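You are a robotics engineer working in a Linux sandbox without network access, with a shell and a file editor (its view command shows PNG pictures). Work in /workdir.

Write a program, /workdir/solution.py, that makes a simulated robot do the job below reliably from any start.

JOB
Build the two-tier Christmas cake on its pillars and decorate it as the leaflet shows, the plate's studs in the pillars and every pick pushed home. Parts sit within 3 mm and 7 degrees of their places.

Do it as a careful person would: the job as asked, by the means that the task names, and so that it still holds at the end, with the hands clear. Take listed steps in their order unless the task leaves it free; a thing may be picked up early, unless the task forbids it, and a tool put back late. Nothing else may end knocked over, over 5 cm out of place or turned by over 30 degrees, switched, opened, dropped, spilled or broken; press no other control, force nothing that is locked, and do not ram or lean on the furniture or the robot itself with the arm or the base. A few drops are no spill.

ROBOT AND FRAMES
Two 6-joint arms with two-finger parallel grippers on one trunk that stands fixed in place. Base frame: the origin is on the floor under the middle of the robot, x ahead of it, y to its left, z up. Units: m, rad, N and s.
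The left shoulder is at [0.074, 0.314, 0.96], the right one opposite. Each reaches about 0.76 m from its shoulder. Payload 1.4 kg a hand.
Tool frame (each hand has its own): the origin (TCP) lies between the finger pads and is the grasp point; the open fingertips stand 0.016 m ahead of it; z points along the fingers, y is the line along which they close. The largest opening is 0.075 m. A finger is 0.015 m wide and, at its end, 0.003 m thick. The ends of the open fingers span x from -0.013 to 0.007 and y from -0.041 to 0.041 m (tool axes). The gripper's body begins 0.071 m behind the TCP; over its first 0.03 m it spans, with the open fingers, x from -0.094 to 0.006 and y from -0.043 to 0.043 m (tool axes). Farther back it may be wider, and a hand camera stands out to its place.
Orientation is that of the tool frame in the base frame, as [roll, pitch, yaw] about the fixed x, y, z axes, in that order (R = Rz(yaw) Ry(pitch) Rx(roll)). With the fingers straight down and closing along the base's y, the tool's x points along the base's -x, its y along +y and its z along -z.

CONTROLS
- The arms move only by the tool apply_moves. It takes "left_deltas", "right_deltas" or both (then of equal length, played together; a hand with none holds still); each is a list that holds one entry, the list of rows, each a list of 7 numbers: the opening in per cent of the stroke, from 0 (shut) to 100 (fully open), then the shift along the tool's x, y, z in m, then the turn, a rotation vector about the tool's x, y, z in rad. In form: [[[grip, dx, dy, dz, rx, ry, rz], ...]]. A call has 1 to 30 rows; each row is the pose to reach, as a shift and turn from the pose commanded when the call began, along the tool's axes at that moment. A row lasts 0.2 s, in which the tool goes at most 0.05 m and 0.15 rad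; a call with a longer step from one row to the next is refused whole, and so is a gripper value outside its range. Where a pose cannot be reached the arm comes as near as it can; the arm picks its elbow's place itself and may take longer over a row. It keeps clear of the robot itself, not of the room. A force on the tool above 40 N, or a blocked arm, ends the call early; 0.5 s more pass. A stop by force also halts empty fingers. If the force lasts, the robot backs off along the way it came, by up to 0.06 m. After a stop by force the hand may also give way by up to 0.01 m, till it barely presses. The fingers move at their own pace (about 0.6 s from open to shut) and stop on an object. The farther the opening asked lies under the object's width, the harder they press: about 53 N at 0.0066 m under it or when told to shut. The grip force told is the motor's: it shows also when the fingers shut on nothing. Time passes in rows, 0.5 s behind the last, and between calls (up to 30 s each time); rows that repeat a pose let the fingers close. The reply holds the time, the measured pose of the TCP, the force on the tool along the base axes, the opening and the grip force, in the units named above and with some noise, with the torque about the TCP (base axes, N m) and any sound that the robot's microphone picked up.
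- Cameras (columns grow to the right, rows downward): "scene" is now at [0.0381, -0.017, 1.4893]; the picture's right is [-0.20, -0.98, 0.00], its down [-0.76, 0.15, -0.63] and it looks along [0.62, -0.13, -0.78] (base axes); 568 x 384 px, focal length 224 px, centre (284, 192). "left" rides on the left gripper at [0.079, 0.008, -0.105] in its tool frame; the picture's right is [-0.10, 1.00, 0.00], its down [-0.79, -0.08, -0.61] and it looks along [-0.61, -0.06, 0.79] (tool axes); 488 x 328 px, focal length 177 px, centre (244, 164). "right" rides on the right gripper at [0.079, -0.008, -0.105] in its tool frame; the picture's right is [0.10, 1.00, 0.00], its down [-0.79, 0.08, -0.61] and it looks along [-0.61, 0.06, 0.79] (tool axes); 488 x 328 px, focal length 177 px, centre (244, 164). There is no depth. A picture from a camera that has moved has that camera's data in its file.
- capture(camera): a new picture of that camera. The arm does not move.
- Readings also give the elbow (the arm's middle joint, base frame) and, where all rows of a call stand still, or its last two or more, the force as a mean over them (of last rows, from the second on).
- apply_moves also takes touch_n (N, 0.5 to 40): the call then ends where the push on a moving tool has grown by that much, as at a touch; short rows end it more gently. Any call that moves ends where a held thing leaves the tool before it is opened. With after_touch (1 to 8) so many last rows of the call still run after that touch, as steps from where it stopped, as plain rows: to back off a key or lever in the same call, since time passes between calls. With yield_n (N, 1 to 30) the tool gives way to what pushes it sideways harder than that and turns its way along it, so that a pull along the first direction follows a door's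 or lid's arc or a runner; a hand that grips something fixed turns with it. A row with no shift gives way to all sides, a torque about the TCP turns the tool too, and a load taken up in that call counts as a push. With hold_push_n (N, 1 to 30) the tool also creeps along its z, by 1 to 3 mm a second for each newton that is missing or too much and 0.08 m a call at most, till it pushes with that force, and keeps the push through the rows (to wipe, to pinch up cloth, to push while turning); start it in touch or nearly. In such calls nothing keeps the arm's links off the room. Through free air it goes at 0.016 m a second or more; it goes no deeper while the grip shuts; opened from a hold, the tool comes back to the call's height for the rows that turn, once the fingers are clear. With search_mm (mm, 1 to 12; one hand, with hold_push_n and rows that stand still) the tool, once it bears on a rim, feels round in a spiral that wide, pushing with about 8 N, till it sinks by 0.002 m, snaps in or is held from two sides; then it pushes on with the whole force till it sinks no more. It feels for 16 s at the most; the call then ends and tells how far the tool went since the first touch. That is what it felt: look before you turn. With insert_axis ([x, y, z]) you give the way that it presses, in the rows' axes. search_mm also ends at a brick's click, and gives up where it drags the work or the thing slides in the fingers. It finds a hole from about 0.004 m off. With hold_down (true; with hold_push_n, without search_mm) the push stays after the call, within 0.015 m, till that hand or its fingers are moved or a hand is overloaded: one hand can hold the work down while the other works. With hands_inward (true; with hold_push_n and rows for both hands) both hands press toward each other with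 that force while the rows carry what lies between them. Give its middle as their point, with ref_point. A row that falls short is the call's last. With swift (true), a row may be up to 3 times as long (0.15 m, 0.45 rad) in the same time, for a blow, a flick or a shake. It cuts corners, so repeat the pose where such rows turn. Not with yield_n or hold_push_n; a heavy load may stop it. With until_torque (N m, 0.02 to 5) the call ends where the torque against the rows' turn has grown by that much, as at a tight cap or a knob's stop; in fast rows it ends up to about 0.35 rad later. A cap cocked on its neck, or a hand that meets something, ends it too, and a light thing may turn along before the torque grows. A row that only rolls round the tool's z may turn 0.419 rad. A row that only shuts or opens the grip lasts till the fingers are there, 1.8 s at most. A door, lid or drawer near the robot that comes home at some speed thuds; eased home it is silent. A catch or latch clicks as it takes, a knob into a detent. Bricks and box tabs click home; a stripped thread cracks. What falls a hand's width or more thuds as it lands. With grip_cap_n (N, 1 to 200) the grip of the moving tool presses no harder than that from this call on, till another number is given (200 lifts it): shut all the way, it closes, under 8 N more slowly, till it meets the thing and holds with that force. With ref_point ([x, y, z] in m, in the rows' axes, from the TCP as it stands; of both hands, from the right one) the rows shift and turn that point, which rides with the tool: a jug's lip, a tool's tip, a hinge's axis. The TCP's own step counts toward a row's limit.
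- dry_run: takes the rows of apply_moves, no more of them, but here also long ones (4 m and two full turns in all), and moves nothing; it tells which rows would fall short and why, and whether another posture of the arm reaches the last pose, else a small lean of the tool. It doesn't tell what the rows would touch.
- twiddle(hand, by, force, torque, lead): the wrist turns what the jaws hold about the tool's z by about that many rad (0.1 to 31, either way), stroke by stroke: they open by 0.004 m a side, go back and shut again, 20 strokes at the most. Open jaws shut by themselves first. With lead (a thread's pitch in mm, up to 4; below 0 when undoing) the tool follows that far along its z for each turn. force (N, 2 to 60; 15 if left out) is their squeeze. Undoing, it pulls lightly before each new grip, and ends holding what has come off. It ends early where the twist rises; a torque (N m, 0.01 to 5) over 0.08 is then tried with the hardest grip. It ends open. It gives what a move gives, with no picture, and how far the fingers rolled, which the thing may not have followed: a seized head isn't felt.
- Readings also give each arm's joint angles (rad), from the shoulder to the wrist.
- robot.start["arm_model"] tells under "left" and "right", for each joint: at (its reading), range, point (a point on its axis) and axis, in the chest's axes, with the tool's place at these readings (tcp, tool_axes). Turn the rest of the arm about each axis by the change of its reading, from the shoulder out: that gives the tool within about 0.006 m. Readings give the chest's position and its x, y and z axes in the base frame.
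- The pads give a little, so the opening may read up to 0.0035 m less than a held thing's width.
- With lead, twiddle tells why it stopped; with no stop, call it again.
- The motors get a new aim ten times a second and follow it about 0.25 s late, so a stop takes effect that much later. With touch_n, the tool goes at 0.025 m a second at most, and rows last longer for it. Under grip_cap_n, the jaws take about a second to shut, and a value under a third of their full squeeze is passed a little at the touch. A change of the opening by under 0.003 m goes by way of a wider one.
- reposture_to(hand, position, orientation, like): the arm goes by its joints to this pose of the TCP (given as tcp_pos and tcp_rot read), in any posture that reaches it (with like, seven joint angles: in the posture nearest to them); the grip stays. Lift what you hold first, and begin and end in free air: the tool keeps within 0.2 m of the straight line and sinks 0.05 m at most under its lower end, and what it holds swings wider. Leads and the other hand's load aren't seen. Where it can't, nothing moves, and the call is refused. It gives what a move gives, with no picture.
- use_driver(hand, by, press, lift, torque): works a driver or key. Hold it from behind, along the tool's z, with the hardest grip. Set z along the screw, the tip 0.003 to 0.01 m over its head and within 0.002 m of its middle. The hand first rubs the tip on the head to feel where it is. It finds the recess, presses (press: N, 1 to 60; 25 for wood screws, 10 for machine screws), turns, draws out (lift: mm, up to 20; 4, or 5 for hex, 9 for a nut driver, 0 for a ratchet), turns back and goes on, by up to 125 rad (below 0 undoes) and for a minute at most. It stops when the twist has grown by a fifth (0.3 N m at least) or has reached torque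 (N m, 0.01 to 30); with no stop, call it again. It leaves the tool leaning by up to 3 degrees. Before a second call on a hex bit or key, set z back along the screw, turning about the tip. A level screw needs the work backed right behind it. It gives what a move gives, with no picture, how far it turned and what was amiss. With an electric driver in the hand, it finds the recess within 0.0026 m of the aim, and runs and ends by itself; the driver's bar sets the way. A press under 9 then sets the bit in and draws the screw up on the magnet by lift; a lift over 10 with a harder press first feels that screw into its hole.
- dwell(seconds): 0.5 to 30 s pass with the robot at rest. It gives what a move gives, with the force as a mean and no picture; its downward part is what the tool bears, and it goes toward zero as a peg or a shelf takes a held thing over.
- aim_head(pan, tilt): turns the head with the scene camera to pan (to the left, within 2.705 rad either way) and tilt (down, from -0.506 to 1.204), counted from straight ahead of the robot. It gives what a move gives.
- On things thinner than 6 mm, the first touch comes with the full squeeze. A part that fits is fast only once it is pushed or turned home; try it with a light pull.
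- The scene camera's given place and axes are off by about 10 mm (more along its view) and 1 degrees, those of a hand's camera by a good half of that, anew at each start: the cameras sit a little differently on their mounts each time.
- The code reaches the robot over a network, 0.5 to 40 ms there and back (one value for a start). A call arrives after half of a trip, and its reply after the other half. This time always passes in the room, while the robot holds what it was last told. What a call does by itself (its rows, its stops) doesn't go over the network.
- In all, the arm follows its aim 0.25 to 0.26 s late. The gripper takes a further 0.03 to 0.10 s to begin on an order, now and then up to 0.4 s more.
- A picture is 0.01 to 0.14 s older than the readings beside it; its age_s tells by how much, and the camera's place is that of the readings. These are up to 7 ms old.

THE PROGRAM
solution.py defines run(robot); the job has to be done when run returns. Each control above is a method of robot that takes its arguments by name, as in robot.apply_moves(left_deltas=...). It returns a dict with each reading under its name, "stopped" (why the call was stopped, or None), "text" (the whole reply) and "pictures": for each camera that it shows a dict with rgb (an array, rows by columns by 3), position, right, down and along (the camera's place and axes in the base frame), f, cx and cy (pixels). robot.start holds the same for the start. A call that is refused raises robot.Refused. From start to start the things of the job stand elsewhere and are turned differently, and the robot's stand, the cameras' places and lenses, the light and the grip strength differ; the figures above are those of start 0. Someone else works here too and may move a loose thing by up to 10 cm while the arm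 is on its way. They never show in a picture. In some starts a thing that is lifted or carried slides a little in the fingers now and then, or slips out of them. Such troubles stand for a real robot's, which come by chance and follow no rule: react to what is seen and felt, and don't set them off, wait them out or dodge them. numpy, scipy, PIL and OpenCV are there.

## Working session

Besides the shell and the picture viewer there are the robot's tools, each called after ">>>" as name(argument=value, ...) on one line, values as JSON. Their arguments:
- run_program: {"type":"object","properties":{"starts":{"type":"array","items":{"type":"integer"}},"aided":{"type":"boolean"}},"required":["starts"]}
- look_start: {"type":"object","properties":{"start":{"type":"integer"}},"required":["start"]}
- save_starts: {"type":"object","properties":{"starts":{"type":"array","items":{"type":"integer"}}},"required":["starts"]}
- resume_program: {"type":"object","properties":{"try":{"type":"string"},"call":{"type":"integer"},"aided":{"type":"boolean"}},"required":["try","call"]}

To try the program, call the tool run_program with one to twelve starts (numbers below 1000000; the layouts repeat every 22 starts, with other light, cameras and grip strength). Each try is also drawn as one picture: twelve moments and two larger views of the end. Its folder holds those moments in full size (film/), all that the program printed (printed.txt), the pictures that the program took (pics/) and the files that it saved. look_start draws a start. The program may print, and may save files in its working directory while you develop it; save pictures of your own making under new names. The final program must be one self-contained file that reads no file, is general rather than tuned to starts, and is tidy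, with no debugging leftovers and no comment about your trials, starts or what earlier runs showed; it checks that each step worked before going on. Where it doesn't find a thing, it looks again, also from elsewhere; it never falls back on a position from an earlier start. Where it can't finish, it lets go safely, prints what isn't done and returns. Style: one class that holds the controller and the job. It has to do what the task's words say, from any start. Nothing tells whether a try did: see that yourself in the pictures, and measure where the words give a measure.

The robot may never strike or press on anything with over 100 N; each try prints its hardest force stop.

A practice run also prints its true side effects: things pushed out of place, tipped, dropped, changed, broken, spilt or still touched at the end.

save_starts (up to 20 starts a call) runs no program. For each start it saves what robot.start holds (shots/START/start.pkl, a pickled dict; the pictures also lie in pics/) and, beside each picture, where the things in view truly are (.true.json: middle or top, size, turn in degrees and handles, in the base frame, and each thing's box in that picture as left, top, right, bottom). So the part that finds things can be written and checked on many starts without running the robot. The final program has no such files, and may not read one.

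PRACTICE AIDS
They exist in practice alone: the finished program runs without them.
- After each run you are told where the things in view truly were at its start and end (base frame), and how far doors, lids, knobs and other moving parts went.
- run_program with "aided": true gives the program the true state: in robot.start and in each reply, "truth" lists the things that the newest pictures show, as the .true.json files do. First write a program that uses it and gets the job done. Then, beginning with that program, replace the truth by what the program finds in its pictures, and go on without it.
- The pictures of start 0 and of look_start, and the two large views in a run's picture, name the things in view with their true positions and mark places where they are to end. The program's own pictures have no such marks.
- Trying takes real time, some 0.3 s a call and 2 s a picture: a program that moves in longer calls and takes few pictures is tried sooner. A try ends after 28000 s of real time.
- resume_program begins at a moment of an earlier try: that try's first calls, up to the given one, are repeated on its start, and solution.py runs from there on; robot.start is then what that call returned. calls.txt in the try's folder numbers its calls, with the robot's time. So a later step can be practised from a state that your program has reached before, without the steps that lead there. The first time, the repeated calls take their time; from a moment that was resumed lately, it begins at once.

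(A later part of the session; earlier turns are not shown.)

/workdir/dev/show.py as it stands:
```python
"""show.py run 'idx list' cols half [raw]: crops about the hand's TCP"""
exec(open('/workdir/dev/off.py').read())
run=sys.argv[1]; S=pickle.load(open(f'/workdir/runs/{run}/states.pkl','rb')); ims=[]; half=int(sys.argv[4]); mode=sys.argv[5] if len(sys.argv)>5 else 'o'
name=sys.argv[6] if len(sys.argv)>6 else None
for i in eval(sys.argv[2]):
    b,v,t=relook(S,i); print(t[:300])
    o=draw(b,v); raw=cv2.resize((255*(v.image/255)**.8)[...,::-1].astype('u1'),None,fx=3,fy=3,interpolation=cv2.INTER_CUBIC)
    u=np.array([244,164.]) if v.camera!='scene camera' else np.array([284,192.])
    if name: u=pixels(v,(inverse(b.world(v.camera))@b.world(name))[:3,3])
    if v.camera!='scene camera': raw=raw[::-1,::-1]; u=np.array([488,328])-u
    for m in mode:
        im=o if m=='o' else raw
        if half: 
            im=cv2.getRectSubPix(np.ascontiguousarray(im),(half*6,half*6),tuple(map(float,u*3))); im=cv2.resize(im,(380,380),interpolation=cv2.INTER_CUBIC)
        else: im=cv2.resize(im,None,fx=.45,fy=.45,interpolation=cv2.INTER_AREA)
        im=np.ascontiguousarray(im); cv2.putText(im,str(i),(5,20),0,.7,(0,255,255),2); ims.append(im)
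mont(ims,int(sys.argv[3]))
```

```bash
cd /workdir && grep -n "" runs/069_start127/log.txt | tail -n 75 | head -45 | cut -c1-230; echo; awk 'NR>=212 && NR<=236' runs/069_start127/fits.txt | cut -c1-260
```

```text
112:#194 c665 carry [422.6 -221.7 790.0] 0.0 6.5 span 73.2 (array([2.1, 4.5, -1.8]), [4.0, 3.9, -3.9]) (array([0.2, -2.1, 1.1]), [-0.1, -4.6, -4.4])
113:#196 c667 held [-172.1 -143.5 -113.1] [1.0 2.5 -15.4] [9.9 0.7 -36.9 1.7 2.5 -1.7] span 78.1 true [0.428, -0.218, 0.814] tilt 3 yaw -84.0 | est 0.4253 -0.2231 0.8152 lean 2.7 yaw -15 912.0
114:#196 c668 carry [422.6 -141.7 959.8] 0.0 6.5 span 73.0 (array([3.4, 4.8, -5.8]), [0.7, 4.8, -3.5]) (array([2.6, -2.5, 1.3]), [-1.5, -5.6, -4.4])
115:#198 c670 held [-168.0 -63.3 54.7] [3.7 -6.4 -18.4] [17.7 0.5 -41.0 1.3 -6.0 -5.5] span 73.8 true [0.425, -0.139, 0.982] tilt 8 yaw -84.0 | est 0.4248 -0.1435 0.9828 lean 7.3 yaw -19 918.0
116:#198 c671 carry [596.1 -79.0 963.8] 0.0 6.5 span 71.5 (array([2.5, 6.6, -13.0]), [-4.3, 6.4, -2.0]) (array([3.0, -3.4, 1.3]), [-4.5, -4.4, -3.6])
117:#200 c673 held [5.0 5.3 61.0] [11.3 -4.3 -6.9] [16.8 -1.5 -44.6 -1.4 -4.4 -8.0] span 74.5 true [0.599, -0.072, 0.989] tilt 12 yaw -68.0 | est 0.5988 -0.0794 0.9886 lean 12.1 yaw -7 923.9
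118:#200 c674   steer 23.5 [-4.0 -4.0 0.0] [11.3 -4.3 -6.9] span 74.2 [-3.1, 6.6, -0.8] [-4.8, -4.6, -3.6]
119:#200 c675   steer 21.9 [-3.5 -2.5 0.6] [7.4 -3.6 -7.1] span 73.8 [0.2, 6.7, -0.5] [-4.0, -4.3, -3.5]
120:#200 c676   steer 20.3 [-1.8 1.6 0.9] [3.0 -3.1 -6.9] span 74.0 [1.3, 5.5, -1.8] [-2.4, -5.5, -1.8]
121:#200 c677   steer 18.7 [-0.8 3.4 0.1] [0.4 -2.8 -6.5] span 73.6 [-0.4, 4.4, -0.6] [-0.5, -5.2, -1.3]
122:#200 c678   steer 17.1 [-0.4 1.7 0.5] [2.1 -2.3 -6.8] span 72.5 [-5.6, 7.2, -2.9] [-3.8, -6.1, -3.2]
123:#200 c679   steer 15.4 [-0.7 2.8 0.4] [-1.0 -2.1 -7.4] span 72.3 [-1.5, 5.6, -1.5] [0.5, -6.6, -1.5]
124:#200 c680   steer 13.8 [0.3 1.1 0.3] [-0.0 -1.6 -8.5] span 72.3 [1.4, 6.0, -0.4] [-1.8, -5.3, -1.2]
125:#200 c681   steer 12.2 [0.1 0.3 0.1] [-0.7 -1.3 -6.9] span 72.4 [0.2, 5.9, -0.6] [1.3, -6.5, -2.0]
126:#200 c682   steer 10.6 [1.5 -3.0 1.7] [3.5 -0.4 -7.8] span 73.4 [-3.6, 7.2, -2.4] [-3.7, -4.1, -1.9]
127:#200 c683   steer 9.0 [0.3 1.5 -0.3] [-2.6 -0.9 -6.3] span 73.3 [-3.9, 5.6, -2.9] [-2.4, -4.6, -1.4]
128:#202 c685 held [1.3 -2.1 43.7] [-2.1 -3.7 -6.8] [19.0 -1.8 -46.6 -0.7 -7.3 -9.2] span 74.2 true [0.596, -0.072, 0.972] tilt 4 yaw -68.0 | est 0.5958 -0.0798 0.9719 lean 4.2 yaw -7 936.3
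129:#202 c686   steer 6.2 [-1.3 2.1 0.0] [-2.1 -3.7 -6.8] span 73.1 [-3.9, 6.9, -2.1] [0.5, -6.2, -1.2]
130:#202 c687   steer 5.6 [-1.0 1.9 -0.7] [-1.6 -3.5 -8.3] span 72.7 [-0.3, 5.4, 0.0] [2.1, -7.3, -2.2]
131:#202 c688   steer 5.0 [-1.0 -0.4 -0.6] [0.3 -3.3 -9.4] span 73.2 [-3.2, 5.1, -0.6] [0.9, -5.6, -1.3]
132:#204 c690 held [2.4 -1.1 42.5] [-1.9 -4.6 -8.0] [19.7 -1.7 -47.3 -0.6 -8.3 -9.6] span 74.1 true [0.597, -0.071, 0.971] tilt 5 yaw -68.0 | est 0.5964 -0.0789 0.9707 lean 5.0 yaw -8 940.4
133:#204 c691   steer 5.0 [-2.3 1.1 0.0] [-1.9 -4.6 -8.0] span 74.0 [1.7, 3.5, -1.0] [3.3, -6.1, 0.3]
134:#204 c692   steer 5.0 [-1.7 -0.3 1.6] [-0.3 -4.2 -9.6] span 73.9 [-0.7, 4.6, -1.8] [2.3, -6.1, -1.7]
135:#204 c693   steer 5.0 [-1.7 -0.4 1.3] [-0.1 -4.2 -9.5] span 74.0 [-2.0, 6.2, -2.3] [4.0, -6.0, -0.7]
136:#206 c695 held [5.8 1.0 39.9] [2.3 -10.3 -10.4] [24.4 -1.8 -47.4 0.1 -14.5 -9.8] span 74.1 true [0.598, -0.069, 0.968] tilt 10 yaw -71.0 | est 0.5967 -0.0786 0.9677 lean 10.5 yaw -11 944.6
137:#206 c696   steer 2.4 [-4.0 -1.1 0.0] [2.3 -10.3 -10.4] span 73.5 [3.1, 5.0, -1.6] [-0.4, -5.3, -3.8]
138:#206 c697   steer 3.2 [-4.0 -0.2 1.6] [1.7 -10.0 -11.5] span 73.7 [3.9, 3.7, -2.4] [5.0, -5.1, -1.9]
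139:#206 c698   steer 4.1 [-1.8 1.4 2.4] [-1.3 -10.0 -8.6] span 73.8 [0.1, 5.0, -3.1] [2.7, -5.4, -2.3]
140:#206 c699   steer 5.0 [-0.1 0.6 1.5] [-0.6 -9.8 -8.6] span 72.5 [2.9, 4.8, -2.5] [-0.5, -5.8, -3.8]
141:#208 c701 held [5.0 0.1 39.8] [0.5 -15.8 -8.2] [29.7 -2.0 -47.9 0.5 -20.6 -10.1] span 73.8 true [0.594, -0.07, 0.967] tilt 16 yaw -69.0 | est 0.5931 -0.0784 0.9670 lean 15.7 yaw -8 950.1
142:#208 c702   steer 2.3 [-4.0 -0.2 0.0] [0.5 -15.8 -8.2] span 73.2 [4.5, 3.4, -2.4] [5.5, -5.6, -2.1]
143:#208 c703   steer 1.1 [-2.6 1.4 -0.4] [-1.5 -15.6 -8.4] span 73.9 [3.0, 3.7, -2.3] [4.3, -6.1, -1.2]
144:#208 c704   steer -0.1 [1.6 1.6 1.6] [-2.5 -15.0 -8.0] span 73.1 [0.5, 4.9, -3.5] [-0.5, -5.6, -2.7]
145:#208 c705   steer -1.4 [1.4 1.2 0.7] [-3.1 -15.0 -7.1] span 73.1 [-2.3, 6.1, -3.3] [2.7, -5.6, -1.9]
146:#208 c706   steer -2.6 [0.5 1.3 -0.7] [-3.8 -15.2 -6.7] span 73.0 [2.7, 5.1, -2.2] [3.4, -6.2, -2.0]
147:#208 c707   steer -3.8 [0.1 -0.4 -0.4] [-2.6 -15.3 -5.9] span 72.2 [2.3, 4.5, -0.4] [2.9, -6.3, -0.4]
148:#208 c708   steer -5.0 [-0.9 -1.3 -1.2] [-1.3 -15.8 -6.9] span 72.1 [3.4, 3.3, -1.2] [-1.7, -4.1, -3.0]
149:#210 c710 held [1.3 0.6 32.0] [-0.8 -17.8 -6.4] [31.8 -2.9 -49.6 1.2 -22.7 -11.7] span 73.1 true [0.59, -0.069, 0.958] tilt 18 yaw -66.0 | est 0.5887 -0.0774 0.9590 lean 17.8 yaw -6 958.8
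150:#210 c711 let go 77.5 [3.7, 0.7, -1.0] [-4.3, -1.4, -0.8]
151:#210 c712 let go 87.9 [3.5, -0.6, -0.9] [-3.5, 1.1, -1.6]
152:#210 c713 let go 101.5 [3.6, -2.3, 0.7] [-3.1, 0.9, -0.4]
153:#210 c714 carry [596.1 -79.0 925.8] 20.0 0.0 span 118.6 (array([2.0, 0.0, 1.2]), [-4.3, 0.6, 0.5]) (array([0.6, -1.3, -2.5]), [0.5, -0.7, 0.2])
154:#212 c717 == tried small cake True true [0.585, -0.07, 0.952] tilt 28 yaw -67.0 | est 0.5849 -0.0769 0.9520 lean 28.2 yaw 42
155:#214 c719 == on peg [1.8 -1.7 23.5 -19.5 -20.2 -1.0] true [0.585, -0.07, 0.952] tilt 28 yaw -67.0 | est 0.5852 -0.0774 0.9522 lean 28.2 yaw 39
156:#214 c762 settle right 32.9 [3.5, 1.1, 1.3]

#211 c716 right right:104/0.90/0.5 ALL:485/0.41/1.7 cake:18/0.83/0.8 block:45/0.53/0.4! smallcake:144/0.07/2.5! plate:66/0.76/2.0 tree:23/0.80/0.7 snowflake:24/0.78/0.8 holly1:26/0.58/0.7! holly3:11/0.73/0.6 pillar1:56/0.61/0.4! pillar2:27/0.50/1.1! pillar3:50
#212 c718 left smallcake:150/0.13/3.5 smallcake:135/0.10/1.2 smallcake:141/0.13/2.1 smallcake:142/0.08/1.8 smallcake:187/0.05/1.7 smallcake:192/0.05/1.6 smallcake:194/0.08/2.1 smallcake:182/0.88/5.1 smallcake:184/0.93/2.9 smallcake:183/0.93/2.9 smallcake:184/0
#213 c719 right right:104/0.89/0.5 ALL:450/0.72/1.3 cake:18/0.83/0.8 block:44/0.60/0.1! smallcake:133/0.86/1.8 plate:84/0.69/1.4! tree:23/0.84/0.2 snowflake:23/0.87/0.4 holly1:26/0.65/1.0! holly3:12/0.83/0.4 pillar1:55/0.65/0.2! pillar2:27/0.54/0.9! pillar3:50
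#214 c766 left left:117/1.00/0.5 ALL:425/0.74/1.9 cake:61/1.00/0.7 smallcake:184/0.82/1.2 plate:76/0.89/1.6 right:42/0.90/1.2 tree:10/0.90/0.5 holly1:38/0.72/1.2 holly3:19/0.63/1.0! pillar2:31/0.90/0.7 pillar3:9/0.58/0.5! holly3:19/0.63/0.9 pillar3:9/0.59/0.5
#215 c767 right right:97/1.00/0.3 ALL:537/0.63/4.1 cake:33/0.94/2.5 block:73/0.94/0.9 smallcake:256/0.85/3.8 plate:80/0.63/3.9! left:54/0.83/3.5 snowflake:38/0.79/1.6 holly2:46/0.60/1.1! pillar1:9/0.63/1.8! plate:80/0.70/3.1 holly2:45/0.66/1.0 pillar1:9/0.82/1
#216 c768 left left:117/1.00/0.4 ALL:433/0.78/1.3 cake:61/1.00/0.4 smallcake:186/0.82/1.6 plate:84/0.87/1.2 right:42/0.90/1.2 tree:10/0.90/0.3 holly1:38/0.70/1.1! holly3:18/0.67/0.9! pillar2:33/0.85/0.6 pillar3:9/0.65/0.4! holly1:38/0.70/1.1 holly3:18/0.67/0.8
#217 c769 right right:97/1.00/0.3 ALL:523/0.73/2.0 cake:32/0.94/0.7 block:73/0.92/0.5 smallcake:255/0.86/2.5 plate:94/0.68/2.8! left:55/0.83/1.6 snowflake:38/0.82/1.1 holly2:45/0.62/0.8! pillar1:8/0.87/1.1 plate:94/0.68/2.6 holly2:45/0.60/0.8
#218 c772 left left:118/0.82/0.6 ALL:700/0.73/3.4 cake:150/0.95/1.7 block:77/0.82/1.5 smallcake:104/0.61/1.8! plate:83/0.82/2.3 right:37/0.84/2.4 tree:18/0.61/0.6! snowflake:119/0.77/0.6 holly1:28/0.39/0.5! holly3:28/0.75/1.4 pillar1:40/0.69/0.6! pillar2:57/0.
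#219 c774 left left:118/0.84/0.6 ALL:740/0.75/2.5 cake:201/0.99/2.2 block:117/0.77/1.3 smallcake:80/0.96/2.0 plate:93/0.86/1.6 right:26/0.96/2.1 tree:13/0.56/1.2! snowflake:134/0.58/1.3! holly1:15/0.59/0.7! holly3:14/0.57/0.7! pillar1:51/0.69/0.8! pillar2:58/0
#220 c776 left left:118/0.82/0.5 ALL:718/0.69/2.4 cake:147/0.98/1.2 block:151/0.56/1.2! smallcake:93/0.97/2.0 plate:84/0.90/1.2 right:23/1.00/1.3 tree:9/0.39/0.5! snowflake:141/0.42/0.9! holly1:14/0.68/0.5! pillar1:47/0.66/0.4! pillar2:60/0.76/1.7 pillar3:35/0
#221 c777 left left:118/0.81/0.5 ALL:720/0.69/1.9 cake:145/0.97/0.9 block:151/0.55/0.8! smallcake:93/0.98/1.6 plate:84/0.90/0.8 right:23/1.00/0.9 tree:9/0.39/0.6! snowflake:141/0.41/0.4! holly1:14/0.71/0.5 pillar1:47/0.65/0.5! pillar2:60/0.79/1.6 pillar3:35/0.
#222 c784 scene cake:74/0.99/0.2 block:100/0.88/0.4
#223 c786 left left:118/0.87/0.8 ALL:666/0.80/1.4 cake:173/0.94/1.3 block:115/0.97/1.2 smallcake:147/0.85/0.8 plate:45/0.82/2.1 tree:22/0.76/1.3 holly1:31/0.60/1.1! holly2:13/0.46/1.2! holly3:40/0.61/1.1! pillar1:15/0.87/0.4 pillar2:47/0.84/0.3 holly1:31/0.60/
#224 c790 left left:118/0.87/0.6 ALL:699/0.71/3.6 cake:151/0.93/1.9 block:84/0.82/1.1 smallcake:92/0.73/1.5 plate:82/0.88/2.1 tree:17/0.62/1.1! snowflake:112/0.71/1.2 holly1:26/0.46/0.6! holly3:35/0.80/2.1 pillar1:40/0.70/0.1 pillar2:56/0.51/2.5! pillar3:33/0.
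#225 c792 left left:118/0.86/0.6 ALL:754/0.76/2.2 cake:199/0.99/2.1 block:128/0.77/1.2 smallcake:84/0.95/1.7 plate:94/0.89/1.5 tree:11/0.72/1.1 snowflake:133/0.58/1.1! holly1:16/0.62/0.8! holly3:14/0.57/0.6! pillar1:51/0.67/1.0! pillar2:57/0.62/1.3! pillar3:36
#226 c794 left left:118/0.85/0.6 ALL:715/0.70/2.0 cake:144/0.95/0.9 block:155/0.56/1.1! smallcake:95/0.97/1.6 plate:84/0.93/0.9 tree:8/0.26/0.7! snowflake:138/0.39/0.8! holly1:14/0.71/0.5 pillar1:47/0.65/0.3! pillar2:59/0.66/1.5! pillar3:34/0.95/0.5 block:155/
#227 c795 left left:118/0.79/0.6 ALL:721/0.69/1.8 cake:143/0.94/0.8 block:154/0.57/0.8! smallcake:95/0.98/1.4 plate:85/0.91/0.7 snowflake:141/0.39/0.4! holly1:14/0.70/0.5! pillar1:47/0.64/0.2! pillar2:59/0.69/1.5! pillar3:34/0.89/0.4 block:154/0.57/0.9 snowfla
#228 c801 scene cake:74/1.00/0.2 block:100/0.85/0.3
#229 c803 left left:118/0.87/0.8 ALL:652/0.80/1.2 cake:166/0.95/1.4 block:123/0.97/1.4 smallcake:148/0.80/1.0 plate:43/0.86/1.6 tree:22/0.73/1.0 holly1:26/0.57/0.7! holly2:11/0.36/0.3! holly3:38/0.69/0.8! pillar1:15/0.87/0.2 pillar2:44/0.76/0.2 holly1:26/0.57/
#230 c807 left left:118/0.86/0.6 ALL:688/0.73/2.9 cake:150/0.93/2.0 block:74/0.84/0.9 smallcake:85/0.82/1.3 plate:83/0.86/1.7 tree:18/0.62/1.0! snowflake:120/0.74/0.7 holly1:31/0.32/0.6! holly3:25/0.84/1.1 pillar1:40/0.66/0.3! pillar2:57/0.45/1.8! pillar3:34/1
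#231 c809 left left:118/0.84/0.5 ALL:750/0.77/1.9 cake:195/0.97/1.7 block:123/0.78/1.3 smallcake:89/0.92/1.6 plate:97/0.91/1.3 tree:14/0.50/1.1! snowflake:134/0.55/0.8! holly1:15/0.64/0.7! pillar1:52/0.63/0.7! pillar2:58/0.55/1.3! pillar3:38/0.90/0.5 tree:14/0
#232 c811 left left:118/0.80/0.5 ALL:722/0.71/2.0 cake:153/0.94/1.6 block:151/0.59/1.2! smallcake:94/0.98/1.5 plate:85/0.94/0.9 snowflake:144/0.40/0.7! holly1:14/0.71/0.7 pillar1:47/0.69/0.5! pillar2:59/0.74/1.5 pillar3:35/0.86/0.7 block:152/0.59/1.5 snowflake
#233 c812 left left:118/0.82/0.4 ALL:725/0.71/1.4 cake:151/0.95/1.1 block:151/0.60/0.9! smallcake:94/0.97/1.1 plate:85/0.93/0.7 snowflake:146/0.38/0.4! holly1:14/0.71/0.6 pillar1:47/0.73/0.3 pillar2:59/0.76/1.5 pillar3:35/0.92/0.7 block:151/0.60/1.0 snowflake:
#234 c818 scene cake:74/0.99/0.2 block:100/0.89/0.2
#235 c820 left left:118/0.85/0.8 ALL:660/0.82/1.3 cake:170/0.94/1.4 block:119/0.97/1.2 smallcake:147/0.82/0.8 plate:45/0.89/1.9 tree:22/0.77/1.1 holly1:28/0.69/1.0! holly2:12/0.33/1.0! holly3:40/0.58/0.9! pillar1:15/0.87/0.2 pillar2:46/0.79/0.4 holly1:28/0.65/
```

```bash
cd /workdir && cat src/c_pictures.py src/d_filter.py
```

```text
# ---------------------------------------------------------------- pictures

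def likeness(colour, rgb):
    """How well pixels match one of the colours of the job, from 0 to 1."""
    red, green, blue = np.moveaxis(rgb + 2, -1, 0)
    warm, yellow = (red - green) / (red + green), (green - blue) / (green + blue)
    bright = np.maximum(red, green)
    if colour in ("icing", "white", "board"):
        return ramp(warm, 0.17, 0.12) * ramp(warm, -0.08, -0.04) * ramp(yellow, 0.17, 0.11) * ramp(bright, 55, 80)
    if colour == "red":
        return ramp(warm - 0.5 * yellow, 0.2, 0.32) * ramp(bright, 35, 55)
    if colour == "green":
        return ramp(warm, -0.06, -0.18)
    if colour == "gold":
        return ramp(yellow, 0.34, 0.46) * ramp(warm, 0, 0.05) * ramp(warm, 0.36, 0.3) * ramp(bright, 40, 60)
    if colour == "wood":
        return ramp(yellow - warm, 0.0, 0.04) * ramp(yellow, 0.1, 0.15) * ramp(yellow, 0.5, 0.42) * ramp(warm, 0.04, 0.08)
    return ramp(bright, 190, 150) * ramp(warm, 0.2, 0.13) * ramp(warm, -0.12, -0.06)


def border(colours, inner, outer):
    """How much pairs of pixels look like the inside and outside of an outline; axis 0 goes with colours."""
    score = ramp(length(inner - outer), 4, 40)
    for colour in set(colours):
        rows = colours == colour
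        a, b = inner[rows], outer[rows]
        lighter = (a.sum(-1) + 5) / (b.sum(-1) + 5)
        if colour == "hole":
            score[rows] *= ramp(lighter, 0.97, 0.88) * likeness("icing", b)
        elif colour == "dot":
            score[rows] *= ramp((a[..., 2] + 2) / (a[..., 0] + 2) - (b[..., 2] + 2) / (b[..., 0] + 2), -0.04, -0.15)
        elif colour == "dark":
            score[rows] *= likeness(colour, a) * np.maximum(ramp(lighter, 1.0, 0.85), 1 - likeness(colour, b))
        elif colour == "pin":
            score[rows] *= likeness("white", a) * (1 - likeness("white", b))
        elif colour == "side":
            score[rows] *= likeness("wood", a) * (1 - 0.5 * likeness("wood", b))
        elif colour == "wood":
            score[rows] *= likeness(colour, a) * ramp(lighter, 1.0, 1.15)
        else:
            inside, outside = likeness(colour, a), likeness(colour, b)
            unblurred = likeness(colour, np.maximum(1.5 * a - 0.5 * b, 0)) if colour in ("gold", "green", "red") else 0
            score[rows] *= np.maximum(inside * (1 - 0.5 * outside), 0.4 * unblurred * (1 - outside))
    return score


def pixels(view, points):
    return points[..., :2] / np.maximum(points[..., 2:], MM) * view.focal + view.centre


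def rays(view, uv):
    directions = np.c_[(uv - view.centre) / view.focal, np.ones(len(uv))]
    return directions / length(directions)[:, None]


def sample(view, uv, method=cv2.INTER_CUBIC):
    return cv2.remap(view.image, uv.astype("f4"), None, method, borderMode=cv2.BORDER_REPLICATE)


def in_view(view, uv, margin=3):
    return ((uv > margin) & (uv < np.array(view.image.shape[1::-1]) - 1 - margin)).all(-1)


def cast(directions, scene):
    """Distance and colour of what camera rays meet first; scene lists (solids, pose before the camera)."""
    nearest, colours = np.full(len(directions), np.inf), np.full(len(directions), "", "U8")
    for solids, T in scene:
        eye, local = inverse(T)[:3, 3], directions @ T[:3, :3]
        for body in solids:
            to_middle = body.middle - eye
            along = local @ to_middle
            rows = np.flatnonzero((to_middle @ to_middle - along ** 2 < body.radius ** 2) & (along > -body.radius))
            if len(rows):
                rate = local[rows] @ body.planes[:, :3].T + 1e-12
                meets = -(body.planes[:, :3] @ eye + body.planes[:, 3]) / rate
                enters = np.where(rate < 0, meets, 0).max(1)
                hit = (enters > 0.03) & (enters < np.minimum(np.where(rate > 0, meets, np.inf).min(1), nearest[rows]))
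                nearest[rows[hit]], colours[rows[hit]] = enters[hit], body.colour
    return nearest, colours


def outline(view, solids, T, others):
    """Points along the visible outline of a thing, in its own frame, with their normals in the picture."""
    found = [np.zeros((0, 7))]
    for index, body in enumerate(solids):
        seen = place(T, body.points)
        if not body.traced or seen[:, 2].min() < 5 * MM:
            continue
        uv = pixels(view, seen)
        first = cv2.convexHull(uv.astype("f4"), returnPoints=False)[:, 0]
        second = np.roll(first, -1)
        sides = uv[second] - uv[first]
        spans = length(sides) + 1e-9
        ends = np.r_[0, np.cumsum(spans)]
        count = int(np.clip(ends[-1] / 2.5, 6, 260))
        marks = (np.arange(count) + 0.5) * ends[-1] / count
        k = np.searchsorted(ends, marks) - 1
        share = (marks - ends[k]) / spans[k]
        near, far = (1 - share) / seen[first[k], 2], share / seen[second[k], 2]
        points = (body.points[first[k]].T * near + body.points[second[k]].T * far) / (near + far)
        depth = np.full(count, abs(cv2.contourArea(uv[first].astype("f4"))) / ends[-1] * 1.5)
        found.append(np.c_[points.T, sides[k, 1] / spans[k], -sides[k, 0] / spans[k], np.full(count, index), depth])
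    found = np.vstack(found)
    found = found[in_view(view, pixels(view, place(T, found[:, :3])))]
    seen = place(T, found[:, :3])
    uv, normals, distance = pixels(view, seen), found[:, 3:5], length(seen)
    colours = np.array([solids[int(index)].colour for index in found[:, 5]], "U8")
    probes = np.vstack([rays(view, uv + gap * normals) for gap in (-np.minimum(found[:, 6:], 1.0), 0.1, 1.5)])
    own, shown = (column.reshape(3, -1) for column in cast(probes, [(solids, T)]))
    blocked = cast(probes, others)[0].reshape(3, -1).min(0)
    keep = ((shown[0] == colours) & (shown[1:] != colours).all(0) & (blocked > distance - 6 * MM)
            & (own.min(0) > distance - 25 * MM))
    return Record(points=found[keep, :3], normals=normals[keep], colours=colours[keep], depths=found[keep, 6])


def find_edges(view, uv, line, reach):
    """The offset along each normal to the best edge within reach, and the trust in it."""
    steps = np.arange(-reach - 3, reach + 3.01, 0.5)
    probes = uv[:, None] + steps[:, None] * line.normals[:, None]
    tangents = line.normals[:, None, ::-1] * [1, -1]
    profile = sum(sample(view, probes + side * tangents) for side in (-0.8, 0, 0.8)) / 3
    slope = length(gaussian_filter1d(profile, 1.3, axis=1, order=1))
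    peaks = (slope >= np.roll(slope, 1, 1)) & (slope > np.roll(slope, -1, 1)) & (abs(steps) <= reach)
    fitness = border(line.colours, np.roll(profile, 3, 1), np.roll(profile, -3, 1)) * peaks * in_view(view, probes, 2)
    rows = np.arange(len(uv))
    best = np.clip((fitness * np.exp(-0.5 * (steps / reach) ** 2)).argmax(1), 1, len(steps) - 2)
    before, peak, after = (slope[rows, best + side] for side in (-1, 0, 1))
    fraction = np.clip((before - after) / np.minimum(before - 2 * peak + after, -1e-6), -1, 1)
    return steps[best] + 0.25 * fraction, ramp(fitness[rows, best], 0.03, 0.4)


def pixel_motion(view, T, points):
    """How the pixels of a thing's points move with a twist of the thing."""
    seen = place(T, points)
    lens = np.zeros((len(points), 2, 3))
    lens[:, 0, 0] = lens[:, 1, 1] = 1
    lens[:, :, 2] = -seen[:, :2] / seen[:, 2:]
    linear = (lens * view.focal / seen[:, 2, None, None]) @ T[:3, :3]
    return np.concatenate([linear, np.cross(points[:, None], linear)], 2)


def rate_moves(view, line, uv, step):
    """How well an outline fits the picture at each of its places uv (points by places), tried step pixels apart."""
    gap = np.clip(np.minimum(step, line.depths), 1.2, 8)[:, None, None] * line.normals[:, None]
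    inner, outer = (sample(view, uv + side * gap, cv2.INTER_LINEAR) for side in (-1, 1))
    return (border(line.colours, inner, outer) * in_view(view, uv)).mean(0)


def thinned(line, count):
    rows = np.random.default_rng(0).permutation(len(line.points))[:count]
    return Record(**{key: column[rows] for key, column in vars(line).items()})


def scan(view, pieces, level, reach):
    """The best rating and shift of pieces (solids, pose before the camera) moved up to reach along the axes level."""
    lines = [outline(view, solids, T, []) for solids, T in pieces]
    for line, (_, T) in zip(lines, pieces):
        line.points = place(T, line.points)
    line = Record(**{key: np.concatenate([vars(line)[key] for line in lines]) for key in vars(lines[0])})
    if len(line.points) < 8:
        return 0.0, np.zeros(2)
    line = thinned(line, 80)
    step = np.clip(np.median(line.depths) / 2, 1.5, 5)
    count = int(reach * view.focal / line.points[:, 2].mean() / step) + 1
    marks = np.linspace(-reach, reach, 2 * min(count, 25) + 1)
    shifts = np.array(list(product(marks, marks)))
    ratings = rate_moves(view, line, pixels(view, line.points[:, None] + shifts @ level.T), step)
    return ratings.max(), shifts[ratings.argmax()]


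def search_outline(view, line, T, spread):
    """The likeliest twist of a thing under a wide prior, by repeated sampling about the best guesses."""
    random = np.random.default_rng(0)
    line, root = thinned(line, 90), np.linalg.cholesky(spread)
    uv, motion = pixels(view, place(T, line.points)), pixel_motion(view, T, line.points)
    guesses = random.normal(size=(2000, 6)) * 1.3
    for _ in range(5):
        moves = (motion @ root @ guesses.T).transpose(0, 2, 1)
        scatter = np.median((moves * line.normals[:, None]).sum(2).std(1))
        fitness = rate_moves(view, line, uv[:, None] + moves, 0.6 * scatter) - 0.008 * (guesses ** 2).sum(1)
        best = guesses[np.argsort(-fitness)[:15]]
        noise = random.multivariate_normal(np.zeros(6), 0.5 * np.cov(best.T), 600)
        guesses = np.vstack([best, best[random.integers(15, size=600)] + noise])
    return root @ best[:4].mean(0)


def fit_outline(view, solids, T, others, spread):
    """Fits a thing expected at T before the camera, with the twist covariance spread, to the picture."""
    line = outline(view, solids, T, others)
    if len(line.points) < 8:
        return None
    across = np.einsum("ni,nij->nj", line.normals, pixel_motion(view, T, line.points))
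    unsure = np.percentile(np.sqrt(((across @ spread) * across).sum(1)), 80)
    twist = np.r_[search_outline(view, line, T, spread) if unsure > 1.3 else np.zeros(6), 0.0]
    prior = np.zeros((7, 7))
    prior[:6, :6], prior[6, 6] = np.linalg.inv(spread), 1 / 0.15 ** 2  # the last unknown is the blur's bias
    for reach in (4.0, 2.5, 2.0) if unsure > 1.3 else (2.5, 2.0):
        guess = T @ from_twist(twist)
        if unsure > 1.3:
            line = outline(view, solids, guess, others)
            if len(line.points) < 8:
                return None
        uv = pixels(view, place(guess, line.points))
        offsets, trust = find_edges(view, uv, line, reach)
        slopes = np.einsum("ni,nij->nj", line.normals, pixel_motion(view, guess, line.points))
        slopes = np.c_[slopes, np.ones(len(uv))]
        measured = offsets + slopes[:, :6] @ twist[:6]
        for scale in (reach / 2, reach / 3, reach / 4, reach / 4):
            misses = measured - slopes @ twist
            weights = trust / (1 + (misses / scale) ** 2) ** 1.5 / 0.5 ** 2
            information = slopes.T @ (slopes * weights[:, None])
            twist = np.linalg.solve(information + prior, slopes.T @ (weights * measured))
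    agrees = trust * (abs(measured - slopes @ twist) < 0.8)
    faint = np.isin(line.colours, ("pin", "dot"))
    if not faint.any() or agrees[faint].mean() < 0.7:  # such outlines count only where they show well
        agrees = agrees[~faint]
    if len(agrees) < 8:
        return None
    after = np.linalg.inv(np.linalg.inv(information + prior)[:6, :6])
    return Record(information=after - prior[:6, :6], pull=after @ twist[:6], twist=twist[:6], support=agrees.mean(),
                  count=len(agrees), surprise=np.sqrt(twist[:6] @ prior[:6, :6] @ twist[:6]))


def streaks(profiles, half):
    """How much each stretch of the profiles, half samples to either side, differs from any blend of what flanks it."""
    left, right = (gaussian_filter1d(np.roll(profiles, side * (half + 6), 1), 2, axis=1) for side in (1, -1))
    span = right - left
    total = 0
    for shift in range(-half, half + 1):
        inside = np.roll(profiles, shift, 1) - left
        share = np.clip((inside * span).sum(-1) / ((span ** 2).sum(-1) + 1), 0, 1)
        total += length(inside - share[..., None] * span)
    return total / (2 * half + 1)


def fit_pin(view, T, others):
    """Finds the pin of a pick expected at T before the camera. Against icing it is just a faint streak, light or dark."""
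    points = np.outer(np.linspace(4 - PIN, -2, 12) * MM, UP)
    seen = place(T, points)
    uv = pixels(view, seen)
    along, half = uv[-1] - uv[0], 2 * MM * view.focal / seen[0, 2]
    normal = along[::-1] * [1, -1] / length(along)
    free = np.all([cast(rays(view, uv + side), others)[0] > length(seen) for side in (along / 12, -along / 12)], axis=0)
    points, uv = points[free & in_view(view, uv, 15)], uv[free & in_view(view, uv, 15)]
    if len(uv) < 6 or length(uv[-1] - uv[0]) < 4:
        return None
    profiles = gaussian_filter1d(sample(view, uv[:, None] + np.arange(-64, 65)[:, None] / 4 * normal), 0.8, axis=0)
    marks = streaks(profiles @ PIN_CONTRAST, round(4 * half)) * likeness("white", profiles)
    tips, slants = np.array(list(product(np.linspace(-3, 3, 61), np.linspace(-1.2, 1.2, 25)))).T
    lines = half * (tips[:, None] + np.outer(slants, ramp(points[:, 2], points[0, 2], points[-1, 2])))
    ratings = (marks / (marks + 12))[np.arange(len(uv)), np.rint(4 * lines).astype(int).clip(-64, 64) + 64].mean(1)
    weights = np.exp(40 * ratings - 0.22 * (tips + slants / 2) ** 2 - 2 * slants ** 2)
    offsets, scatter = np.average(lines[:, [0, -1]], 0, weights), np.cov(lines[:, [0, -1]].T, aweights=weights, bias=True)
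    if ratings.max() < 0.45 or scatter[0, 0] > (0.55 * half) ** 2:
        return None
    slopes = normal @ pixel_motion(view, T, points[[0, -1]])
    weighed = slopes.T @ np.linalg.inv(scatter + 0.1 ** 2 * np.eye(2))
    return Record(information=weighed @ slopes, pull=weighed @ offsets, miss=abs(offsets[0]) * seen[0, 2] / view.focal)


def paint(view, solids, T):
    """A picture that numbers the solids from 1, as they would show at T before the camera."""
    canvas = np.zeros(view.evidence.shape[1:], "u1")
    for index in np.argsort([-place(T, body.middle)[2] for body in solids]).tolist():
        uv = pixels(view, place(T, solids[index].points))
        cv2.fillConvexPoly(canvas, cv2.convexHull(np.int32(16 * uv)), index + 1, shift=4)
    return canvas


def cropped(view, point, radius):
    """The evidence round a point; pixels in which a known thing stands before it do not count."""
    seen = place(view.from_world, point)
    half = int(1.5 * radius * view.focal / seen[2]) + 4
    left, top = np.clip(pixels(view, seen).astype(int) - half, 0, np.array(view.depth.shape[::-1]) - 1)
< truncated lines 277-333 >
...ix())
        read = self.read_pose(start, hand)
        return Record(home=np.array(model["at"])[JOINTS], limits=np.array(model["range"])[JOINTS], tool=chest @ tool,
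                      points=place(chest, np.array(model["point"])[JOINTS]), axes=axes / length(axes)[:, None],
                      mount=inverse(read) @ self.camera_pose(start["pictures"][hand]), command=read, grip=100.0,
                      joints=np.array(start[hand + "_joint angles"])[JOINTS], errors=np.zeros(12), opening=None,
                      bias=np.zeros(6), sense=np.zeros(6), push=np.zeros(3), load=None)

    @staticmethod
    def read_pose(reply, hand):
        return pose(reply[hand + "_tcp_pos"], Rotation.from_euler("xyz", reply[hand + "_tcp_rot"]).as_matrix())

    @staticmethod
    def camera_pose(picture):
        axes = np.c_[picture["right"], picture["down"], picture["along"]]
        return pose(picture["position"], Rotation.from_matrix(axes).as_matrix())

    def chain(self, hand, joints):
        """The tool's pose at these joint angles, and each joint's point and axis."""
        arm, T, points, axes = self.arms[hand], np.eye(4), [], []
        for point, axis, angle in zip(arm.points, arm.axes, joints - arm.home):
            points.append(place(T, point))
            axes.append(T[:3, :3] @ axis)
            R = rotation(axis * angle)
            T = T @ pose(point - R @ point, R)
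        return T @ arm.tool, np.array(points), np.array(axes)

    def solve(self, hand, goal, joints, error=0.0):
        """Joint angles near the given ones that, off by error, bring the tool to goal, and the distance left."""
        limits = self.arms[hand].limits
        for _ in range(40):
            T, points, axes = self.chain(hand, joints + error)
            miss = np.r_[goal[:3, 3] - T[:3, 3], 0.3 * rotation_vector(goal @ inverse(T))]
            if length(miss) < 1e-5:
                break
            slopes = np.vstack([np.cross(axes, T[:3, 3] - points).T, 0.3 * axes.T])
            step = np.linalg.solve(slopes.T @ slopes + 1e-5 * np.eye(6), slopes.T @ miss)
            joints = np.clip(joints + step * min(1, 0.4 / abs(step).max()), *limits.T)
        return joints, length(miss)

    def joint_error(self, hand):
        return self.arms[hand].errors.reshape(2, 6).sum(0)

    def true_chain(self, hand):
        return self.chain(hand, self.arms[hand].joints + self.joint_error(hand))

    def take_reading(self, reply):
        self.reading = reply
        for hand, arm in self.arms.items():
            joints = np.array(reply[hand + "_joint angles"])[JOINTS]
            self.note_joints(hand, (joints + self.solve(hand, self.read_pose(reply, hand), joints)[0]) / 2)
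            if reply[hand + "_opening"] != arm.opening:
                arm.opening = reply[hand + "_opening"]
                self.things[hand].solids = hand_solids(round(arm.opening / MM, 1))

    def note_joints(self, hand, joints):
        """Follows the arm's readings; the play in a joint is drawn anew as far as that joint has moved."""
        arm = self.arms[hand]
        kept = np.exp(-np.maximum(abs(joints - arm.joints) - 0.001, 0) / 0.02)
        arm.joints = joints
        arm.errors[6:] *= kept
        rows = self.things[hand + " arm"].rows[6:]
        self.covariance[rows] *= kept[:, None]
        self.covariance[:, rows] *= kept
        self.covariance[rows, rows] += (1 - kept ** 2) * JOINT_PLAY ** 2

    # ------------------------------------------------------------ the filter

    def add(self, name, parent, T, sigmas, solids=()):
        rows = len(self.covariance) + np.arange(len(sigmas))
        self.covariance = np.pad(self.covariance, (0, len(sigmas)))
        self.things[name] = Record(rows=rows, solids=solids, hand=None, error=MODEL_ERROR)
        self.reset(name, parent, T, sigmas)

    def reset(self, name, parent, T, sigmas):
        """Forgets what was known of a thing and takes it to be at T on parent."""
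        thing = self.things[name]
        thing.parent, thing.T = parent, T
        self.covariance[thing.rows] = self.covariance[:, thing.rows] = 0
        self.loosen(name, sigmas)

    def loosen(self, name, sigmas, frame=None):
        """Grows less sure of a thing's pose; sigmas go by its own axes or by those of another frame."""
        rows = self.things[name].rows
        root = np.diag(sigmas) if frame is None else adjoint(inverse(self.world(name)) @ frame) * sigmas
        self.covariance[np.ix_(rows, rows)] += root @ root.T

    def world(self, name):
        if name is None:
            return np.eye(4)
        thing = self.things[name]
        return self.true_chain(thing.hand)[0] if thing.hand else self.world(thing.parent) @ thing.T

    def sensitivity(self, name):
        """How a thing's twist in the base frame depends on the filter's state."""
        if name is None:
            return np.zeros((6, len(self.covariance)))
        thing = self.things[name]
        slopes = self.sensitivity(thing.parent)
        if thing.hand:
            _, points, axes = self.true_chain(thing.hand)
            slopes[:, thing.rows] = np.tile(np.vstack([np.cross(points, axes).T, axes.T]), 2)
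        else:
            slopes[:, thing.rows] = adjoint(self.world(name))
        return slopes

    def relative(self, name, other):
        """How a thing's twist against another, in its own frame, depends on the filter's state."""
        return adjoint(inverse(self.world(name))) @ (self.sensitivity(name) - self.sensitivity(other))

    def attach(self, name, parent):
        """From now on the thing moves with parent."""
        thing = self.things[name]
        change = np.eye(len(self.covariance))
        change[thing.rows] = self.relative(name, parent)
        self.covariance = change @ self.covariance @ change.T
        thing.parent, thing.T = parent, inverse(self.world(parent)) @ self.world(name)

    def doubt(self, name, other):
        """The covariance of a thing's twist against another.

        The outline of a small thing says little about its distance or its lean, as any flaw of its model mimics them.
        """
        slopes, thing = self.relative(name, other), self.things[name]
        sight = (inverse(self.world(name)) @ self.world(other))[:3, 3]
        vague = np.block([[np.outer(sight, sight), np.zeros((3, 3))], [np.zeros((3, 3)), np.eye(3)]])
        flaw = VAGUE.get(kind_of(name), 0) if other.endswith("camera") else 0
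        return slopes @ self.covariance @ slopes.T + np.diag(thing.error ** 2) + flaw ** 2 * vague

    def correct(self, name, other, information, pull):
        """Takes in a measurement of a thing's twist against another, given in information form."""
        before = self.doubt(name, other)
        after = np.linalg.inv(np.linalg.inv(before) + information)
        gain = self.covariance @ self.relative(name, other).T @ np.linalg.inv(before)
        self.covariance -= gain @ (before - after) @ gain.T
        self.covariance = (self.covariance + self.covariance.T) / 2
        step = gain @ after @ pull
        for thing in self.things.values():
            if thing.hand:
                self.arms[thing.hand].errors += step[thing.rows]
            else:
                thing.T = thing.T @ from_twist(step[thing.rows])

    def constrain(self, name, other, T, sigmas):
        """Takes in that a thing lies at T on another."""
        twist = to_twist(inverse(self.world(name)) @ self.world(other) @ T)
        self.correct(name, other, np.diag(sigmas ** -2.0), twist / sigmas ** 2)

    def family(self, name):
        """A thing and all that it carries."""
        return [name] + [kin for other, thing in self.things.items() if thing.parent == name for kin in self.family(other)]

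    # ------------------------------------------------------------ seeing

    def picture(self, camera):
        return self.make_view(camera, self.robot.capture(camera=camera)["pictures"][camera])

    def make_view(self, camera, picture):
        T = self.camera_pose(picture)
        if camera == "scene":
            self.things["head"].T = T
        else:
            arm = self.arms[camera]
            self.note_joints(camera, self.solve(camera, T @ inverse(arm.mount), arm.joints)[0])
        return Record(camera=camera + " camera", image=picture["rgb"].astype("f4"), focal=picture["f"],
                      centre=np.array([picture["cx"], picture["cy"]]) - 0.5)

    def fit(self, view, name):
        """Fits a thing's outline about its expected pose; None if it should not show in this view."""
        to_camera = inverse(self.world(view.camera))
        others = [(thing.solids, to_camera @ self.world(other)) for other, thing in self.things.items()
                  if other != name and thing.solids]
        return fit_outline(view, self.things[name].solids, to_camera @ self.world(name), others,
                           self.doubt(name, view.camera))

    def observe(self, view, name, support):
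        """True if the thing was found and taken in, False if it is missing, None if it cannot be told."""
        result = self.fit(view, name)
        if result is None:
            return None
        if result.support < support or result.surprise > 7:
            return False
        self.correct(name, view.camera, result.information, result.pull)
        return True

    def observe_pin(self, view, hand):
        """Corrects a held pick by its pin, which from the side is a surer guide than what shows of its head."""
        name, to_camera = self.arms[hand].load, inverse(self.world(view.camera))
        scene = [([body for body in thing.solids if body is not PICK_PIN], to_camera @ self.world(other))
                 for other, thing in self.things.items()]
        result = fit_pin(view, to_camera @ self.world(name), scene)
        self.notes += ' PIN:%.1f' % (result.miss * 1e3) if result else ''
        if result:
            self.slacken(hand, result.miss / MM)
            self.correct(name, view.camera, result.information, result.pull)

    def search(self, view, name, guesses, reach):
        """Looks for a standing thing within reach of the guessed poses and takes it in if it is there."""
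        thing, to_camera, kin = self.things[name], inverse(self.world(view.camera)), self.family(name)
        carried = [(self.things[other].solids, inverse(self.world(name)) @ self.world(other)) for other in kin[1:]]
        marks = [body for body in thing.solids if body.colour in ("hole", "dot")]
        saved = self.covariance.copy(), thing.T

        def ranked(solids, guesses, reach):
            rows = []
            for T in guesses:
                pieces = [(bodies, to_camera @ T @ own) for bodies, own in [(solids, np.eye(4)), *carried]]
                rating, shift = scan(view, pieces, to_camera[:3, :2], reach)
                rows.append((rating, shifted(T, [*shift, 0])))
            return sorted(rows, key=lambda row: -row[0])

        def tried(T):
            self.reset(name, None, T, spread((6, 6, 0.2), (0.05, 0.05, 5)))
            return self.fit(view, name) or Record(support=0)

        free = [row for row in ranked(thing.solids, guesses, reach)
                if self.gap(place(row[1], [0.01 * UP]), (*kin, "table")) > 0.03]
        if not free:
            return False
        T = max(free[:4], key=lambda row: row[0] + tried(row[1]).support)[1]
        result = tried(T)
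        if result.support and len(marks) > 1:
            turns = [T @ from_twist(result.twist) @ pose(turn=turn * DEG * UP) for turn in range(-60, 60, 3)]
            result = tried(upright(T[:3, 3], yaw_of(ranked(marks, turns, 1.5 * MM)[0][1])))
        if result.support < 0.6:
            self.covariance, thing.T = saved
            return False
        self.loosen(name, spread((50, 50, 0), (0, 0, 10)))
        self.correct(name, view.camera, result.information, result.pull)
        return True

    def align(self, view):
        """Brings a camera roughly into line with all that stands before it, taken as one body."""
        to_camera = inverse(self.world(view.camera))
        roots = [name for name in STANDING if self.things[name].parent is None]
        nearest = min(roots, key=lambda name: length((to_camera @ self.world(name))[:3, 3] - (0, 0, 0.2)))
        solids = [moved(body, inverse(self.world(nearest)) @ self.world(name))
                  for root in roots for name in self.family(root) for body in self.things[name].solids]
        others = [(self.things[name].solids, to_camera @ self.world(name)) for hand in HANDS for name in self.family(hand)]
        result = fit_outline(view, solids, to_camera @ self.world(nearest), others, 1.5 * self.doubt(nearest, view.camera))
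        self.notes += ' ALL:%d/%.2f/%.1f' % (result.count, result.support, result.surprise) if result else ''
        if result and result.support > 0.4:
            self.correct(nearest, view.camera, result.information / 60, result.pull / 60)

    def take_in(self, view):
        """Fits all things to a picture, the clear ones first; tells for those in view whether they were found."""
        hand, found = view.camera.split()[0], {}
        if hand in HANDS and self.arms[hand].opening > 0.01:
            self.observe(view, hand, 0.6)
        self.align(view)
        names = [*STANDING, *([OTHER[hand]] if hand in HANDS else []), *BLOCK_HOLES]
        for support in (0.7, 0.5):
            found.update({name: self.observe(view, name, support) for name in names})
            names = [name for name in names if found[name] is False]
        return found

    def reconsider(self, name, views):
        """Tries whether all views agree on a thing some way off its expected pose; if not, nothing changes."""
        covariance, poses = self.covariance.copy(), [thing.T for thing in self.things.values()]
        errors = [arm.errors.copy() for arm in self.arms.values()]
        self.loosen(name, spread(3.5, 4))
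        if all(self.observe(view, name, 0.6) for view in views):
            return True
        self.covariance = covariance
        for thing, T in zip(self.things.values(), poses):
            thing.T = T
        for arm, old in zip(self.arms.values(), errors):
            arm.errors = old
        return False

    def look(self, *cameras):
        """Takes a picture with each camera; tells which things were found in any of them."""
        views = [self.picture(camera) for camera in cameras]
        results = [self.take_in(view) for view in views]
        found = {name for result in results for name in result if result[name]}
        for hand, name in ((hand, arm.load) for hand, arm in self.arms.items() if arm.load):
            if any(result[name] is False for result in results) and self.reconsider(name, views):
                found.add(name)
            if name in found and OTHER[hand] in cameras and self.things[name].solids[0] is PICK_PIN:
                self.observe_pin(views[cameras.index(OTHER[hand])], hand)
        return found
```

```bash
cd /workdir && python3 dev/show.py 069_start127 '[218,219,220,221]' 4 60 or snowflake | cut -c1-100; grep -n -i "snowflake\|flake" src/b_models.py; grep -h -o "^#[0-9]* c[0-9]* left .* snowflake:1[0-9][0-9]/[0-9.]*" runs/069_start1*/fits.txt | awk '{print $NF}' | cut -d/ -f2 | sort -n | awk '{a[NR]=$1} END{print NR, a[int(NR*.05)], a[int(NR*.1)], a[int(NR*.25)], a[int(NR*.5)], a[int(NR*.75)]}'
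```

```text
#218 left left:118/0.82/0.6 ALL:700/0.73/3.4 cake:150/0.95/1.7 block:77/0.82/1.5 smallcake:104/0.61/
#219 left left:118/0.84/0.6 ALL:740/0.75/2.5 cake:201/0.99/2.2 block:117/0.77/1.3 smallcake:80/0.96/
#220 left left:118/0.82/0.5 ALL:718/0.69/2.4 cake:147/0.98/1.2 block:151/0.56/1.2! smallcake:93/0.97
#221 left left:118/0.81/0.5 ALL:720/0.69/1.9 cake:145/0.97/0.9 block:151/0.55/0.8! smallcake:93/0.98
47:FLAKE_ARM = [[(x, y, z) for half, z in piece for x in (-half, half) for y in (-3.65, 3.65)]
86:    "snowflake": [PICK_PIN, solid("gold", lathe([(5.6, 0), (5.6, 3.3)])),
87:                  *(solid("gold", turned(piece, (0, k * 60 * DEG, 0)) + 26.1 * UP) for piece in FLAKE_ARM for k in range(6))],
90:BLOCK_HOLES = {"tree": (-30, -11.6, 36, 0), "snowflake": (40, -11.8, 36, 0),
102:VAGUE = {"holly": 0.05, "tree": 0.015, "snowflake": 0.02}
115:    "snowflake": Record(holds=[(turn, 26 * UP) for turn in (90, 270)], pad=(0, 0, 0), opening=58, snug=None,
125:           for kind, thick in (("tree", 4), ("snowflake", 4), ("pillar", 12))}
269 0.40 0.55 0.67 0.77 0.84
```

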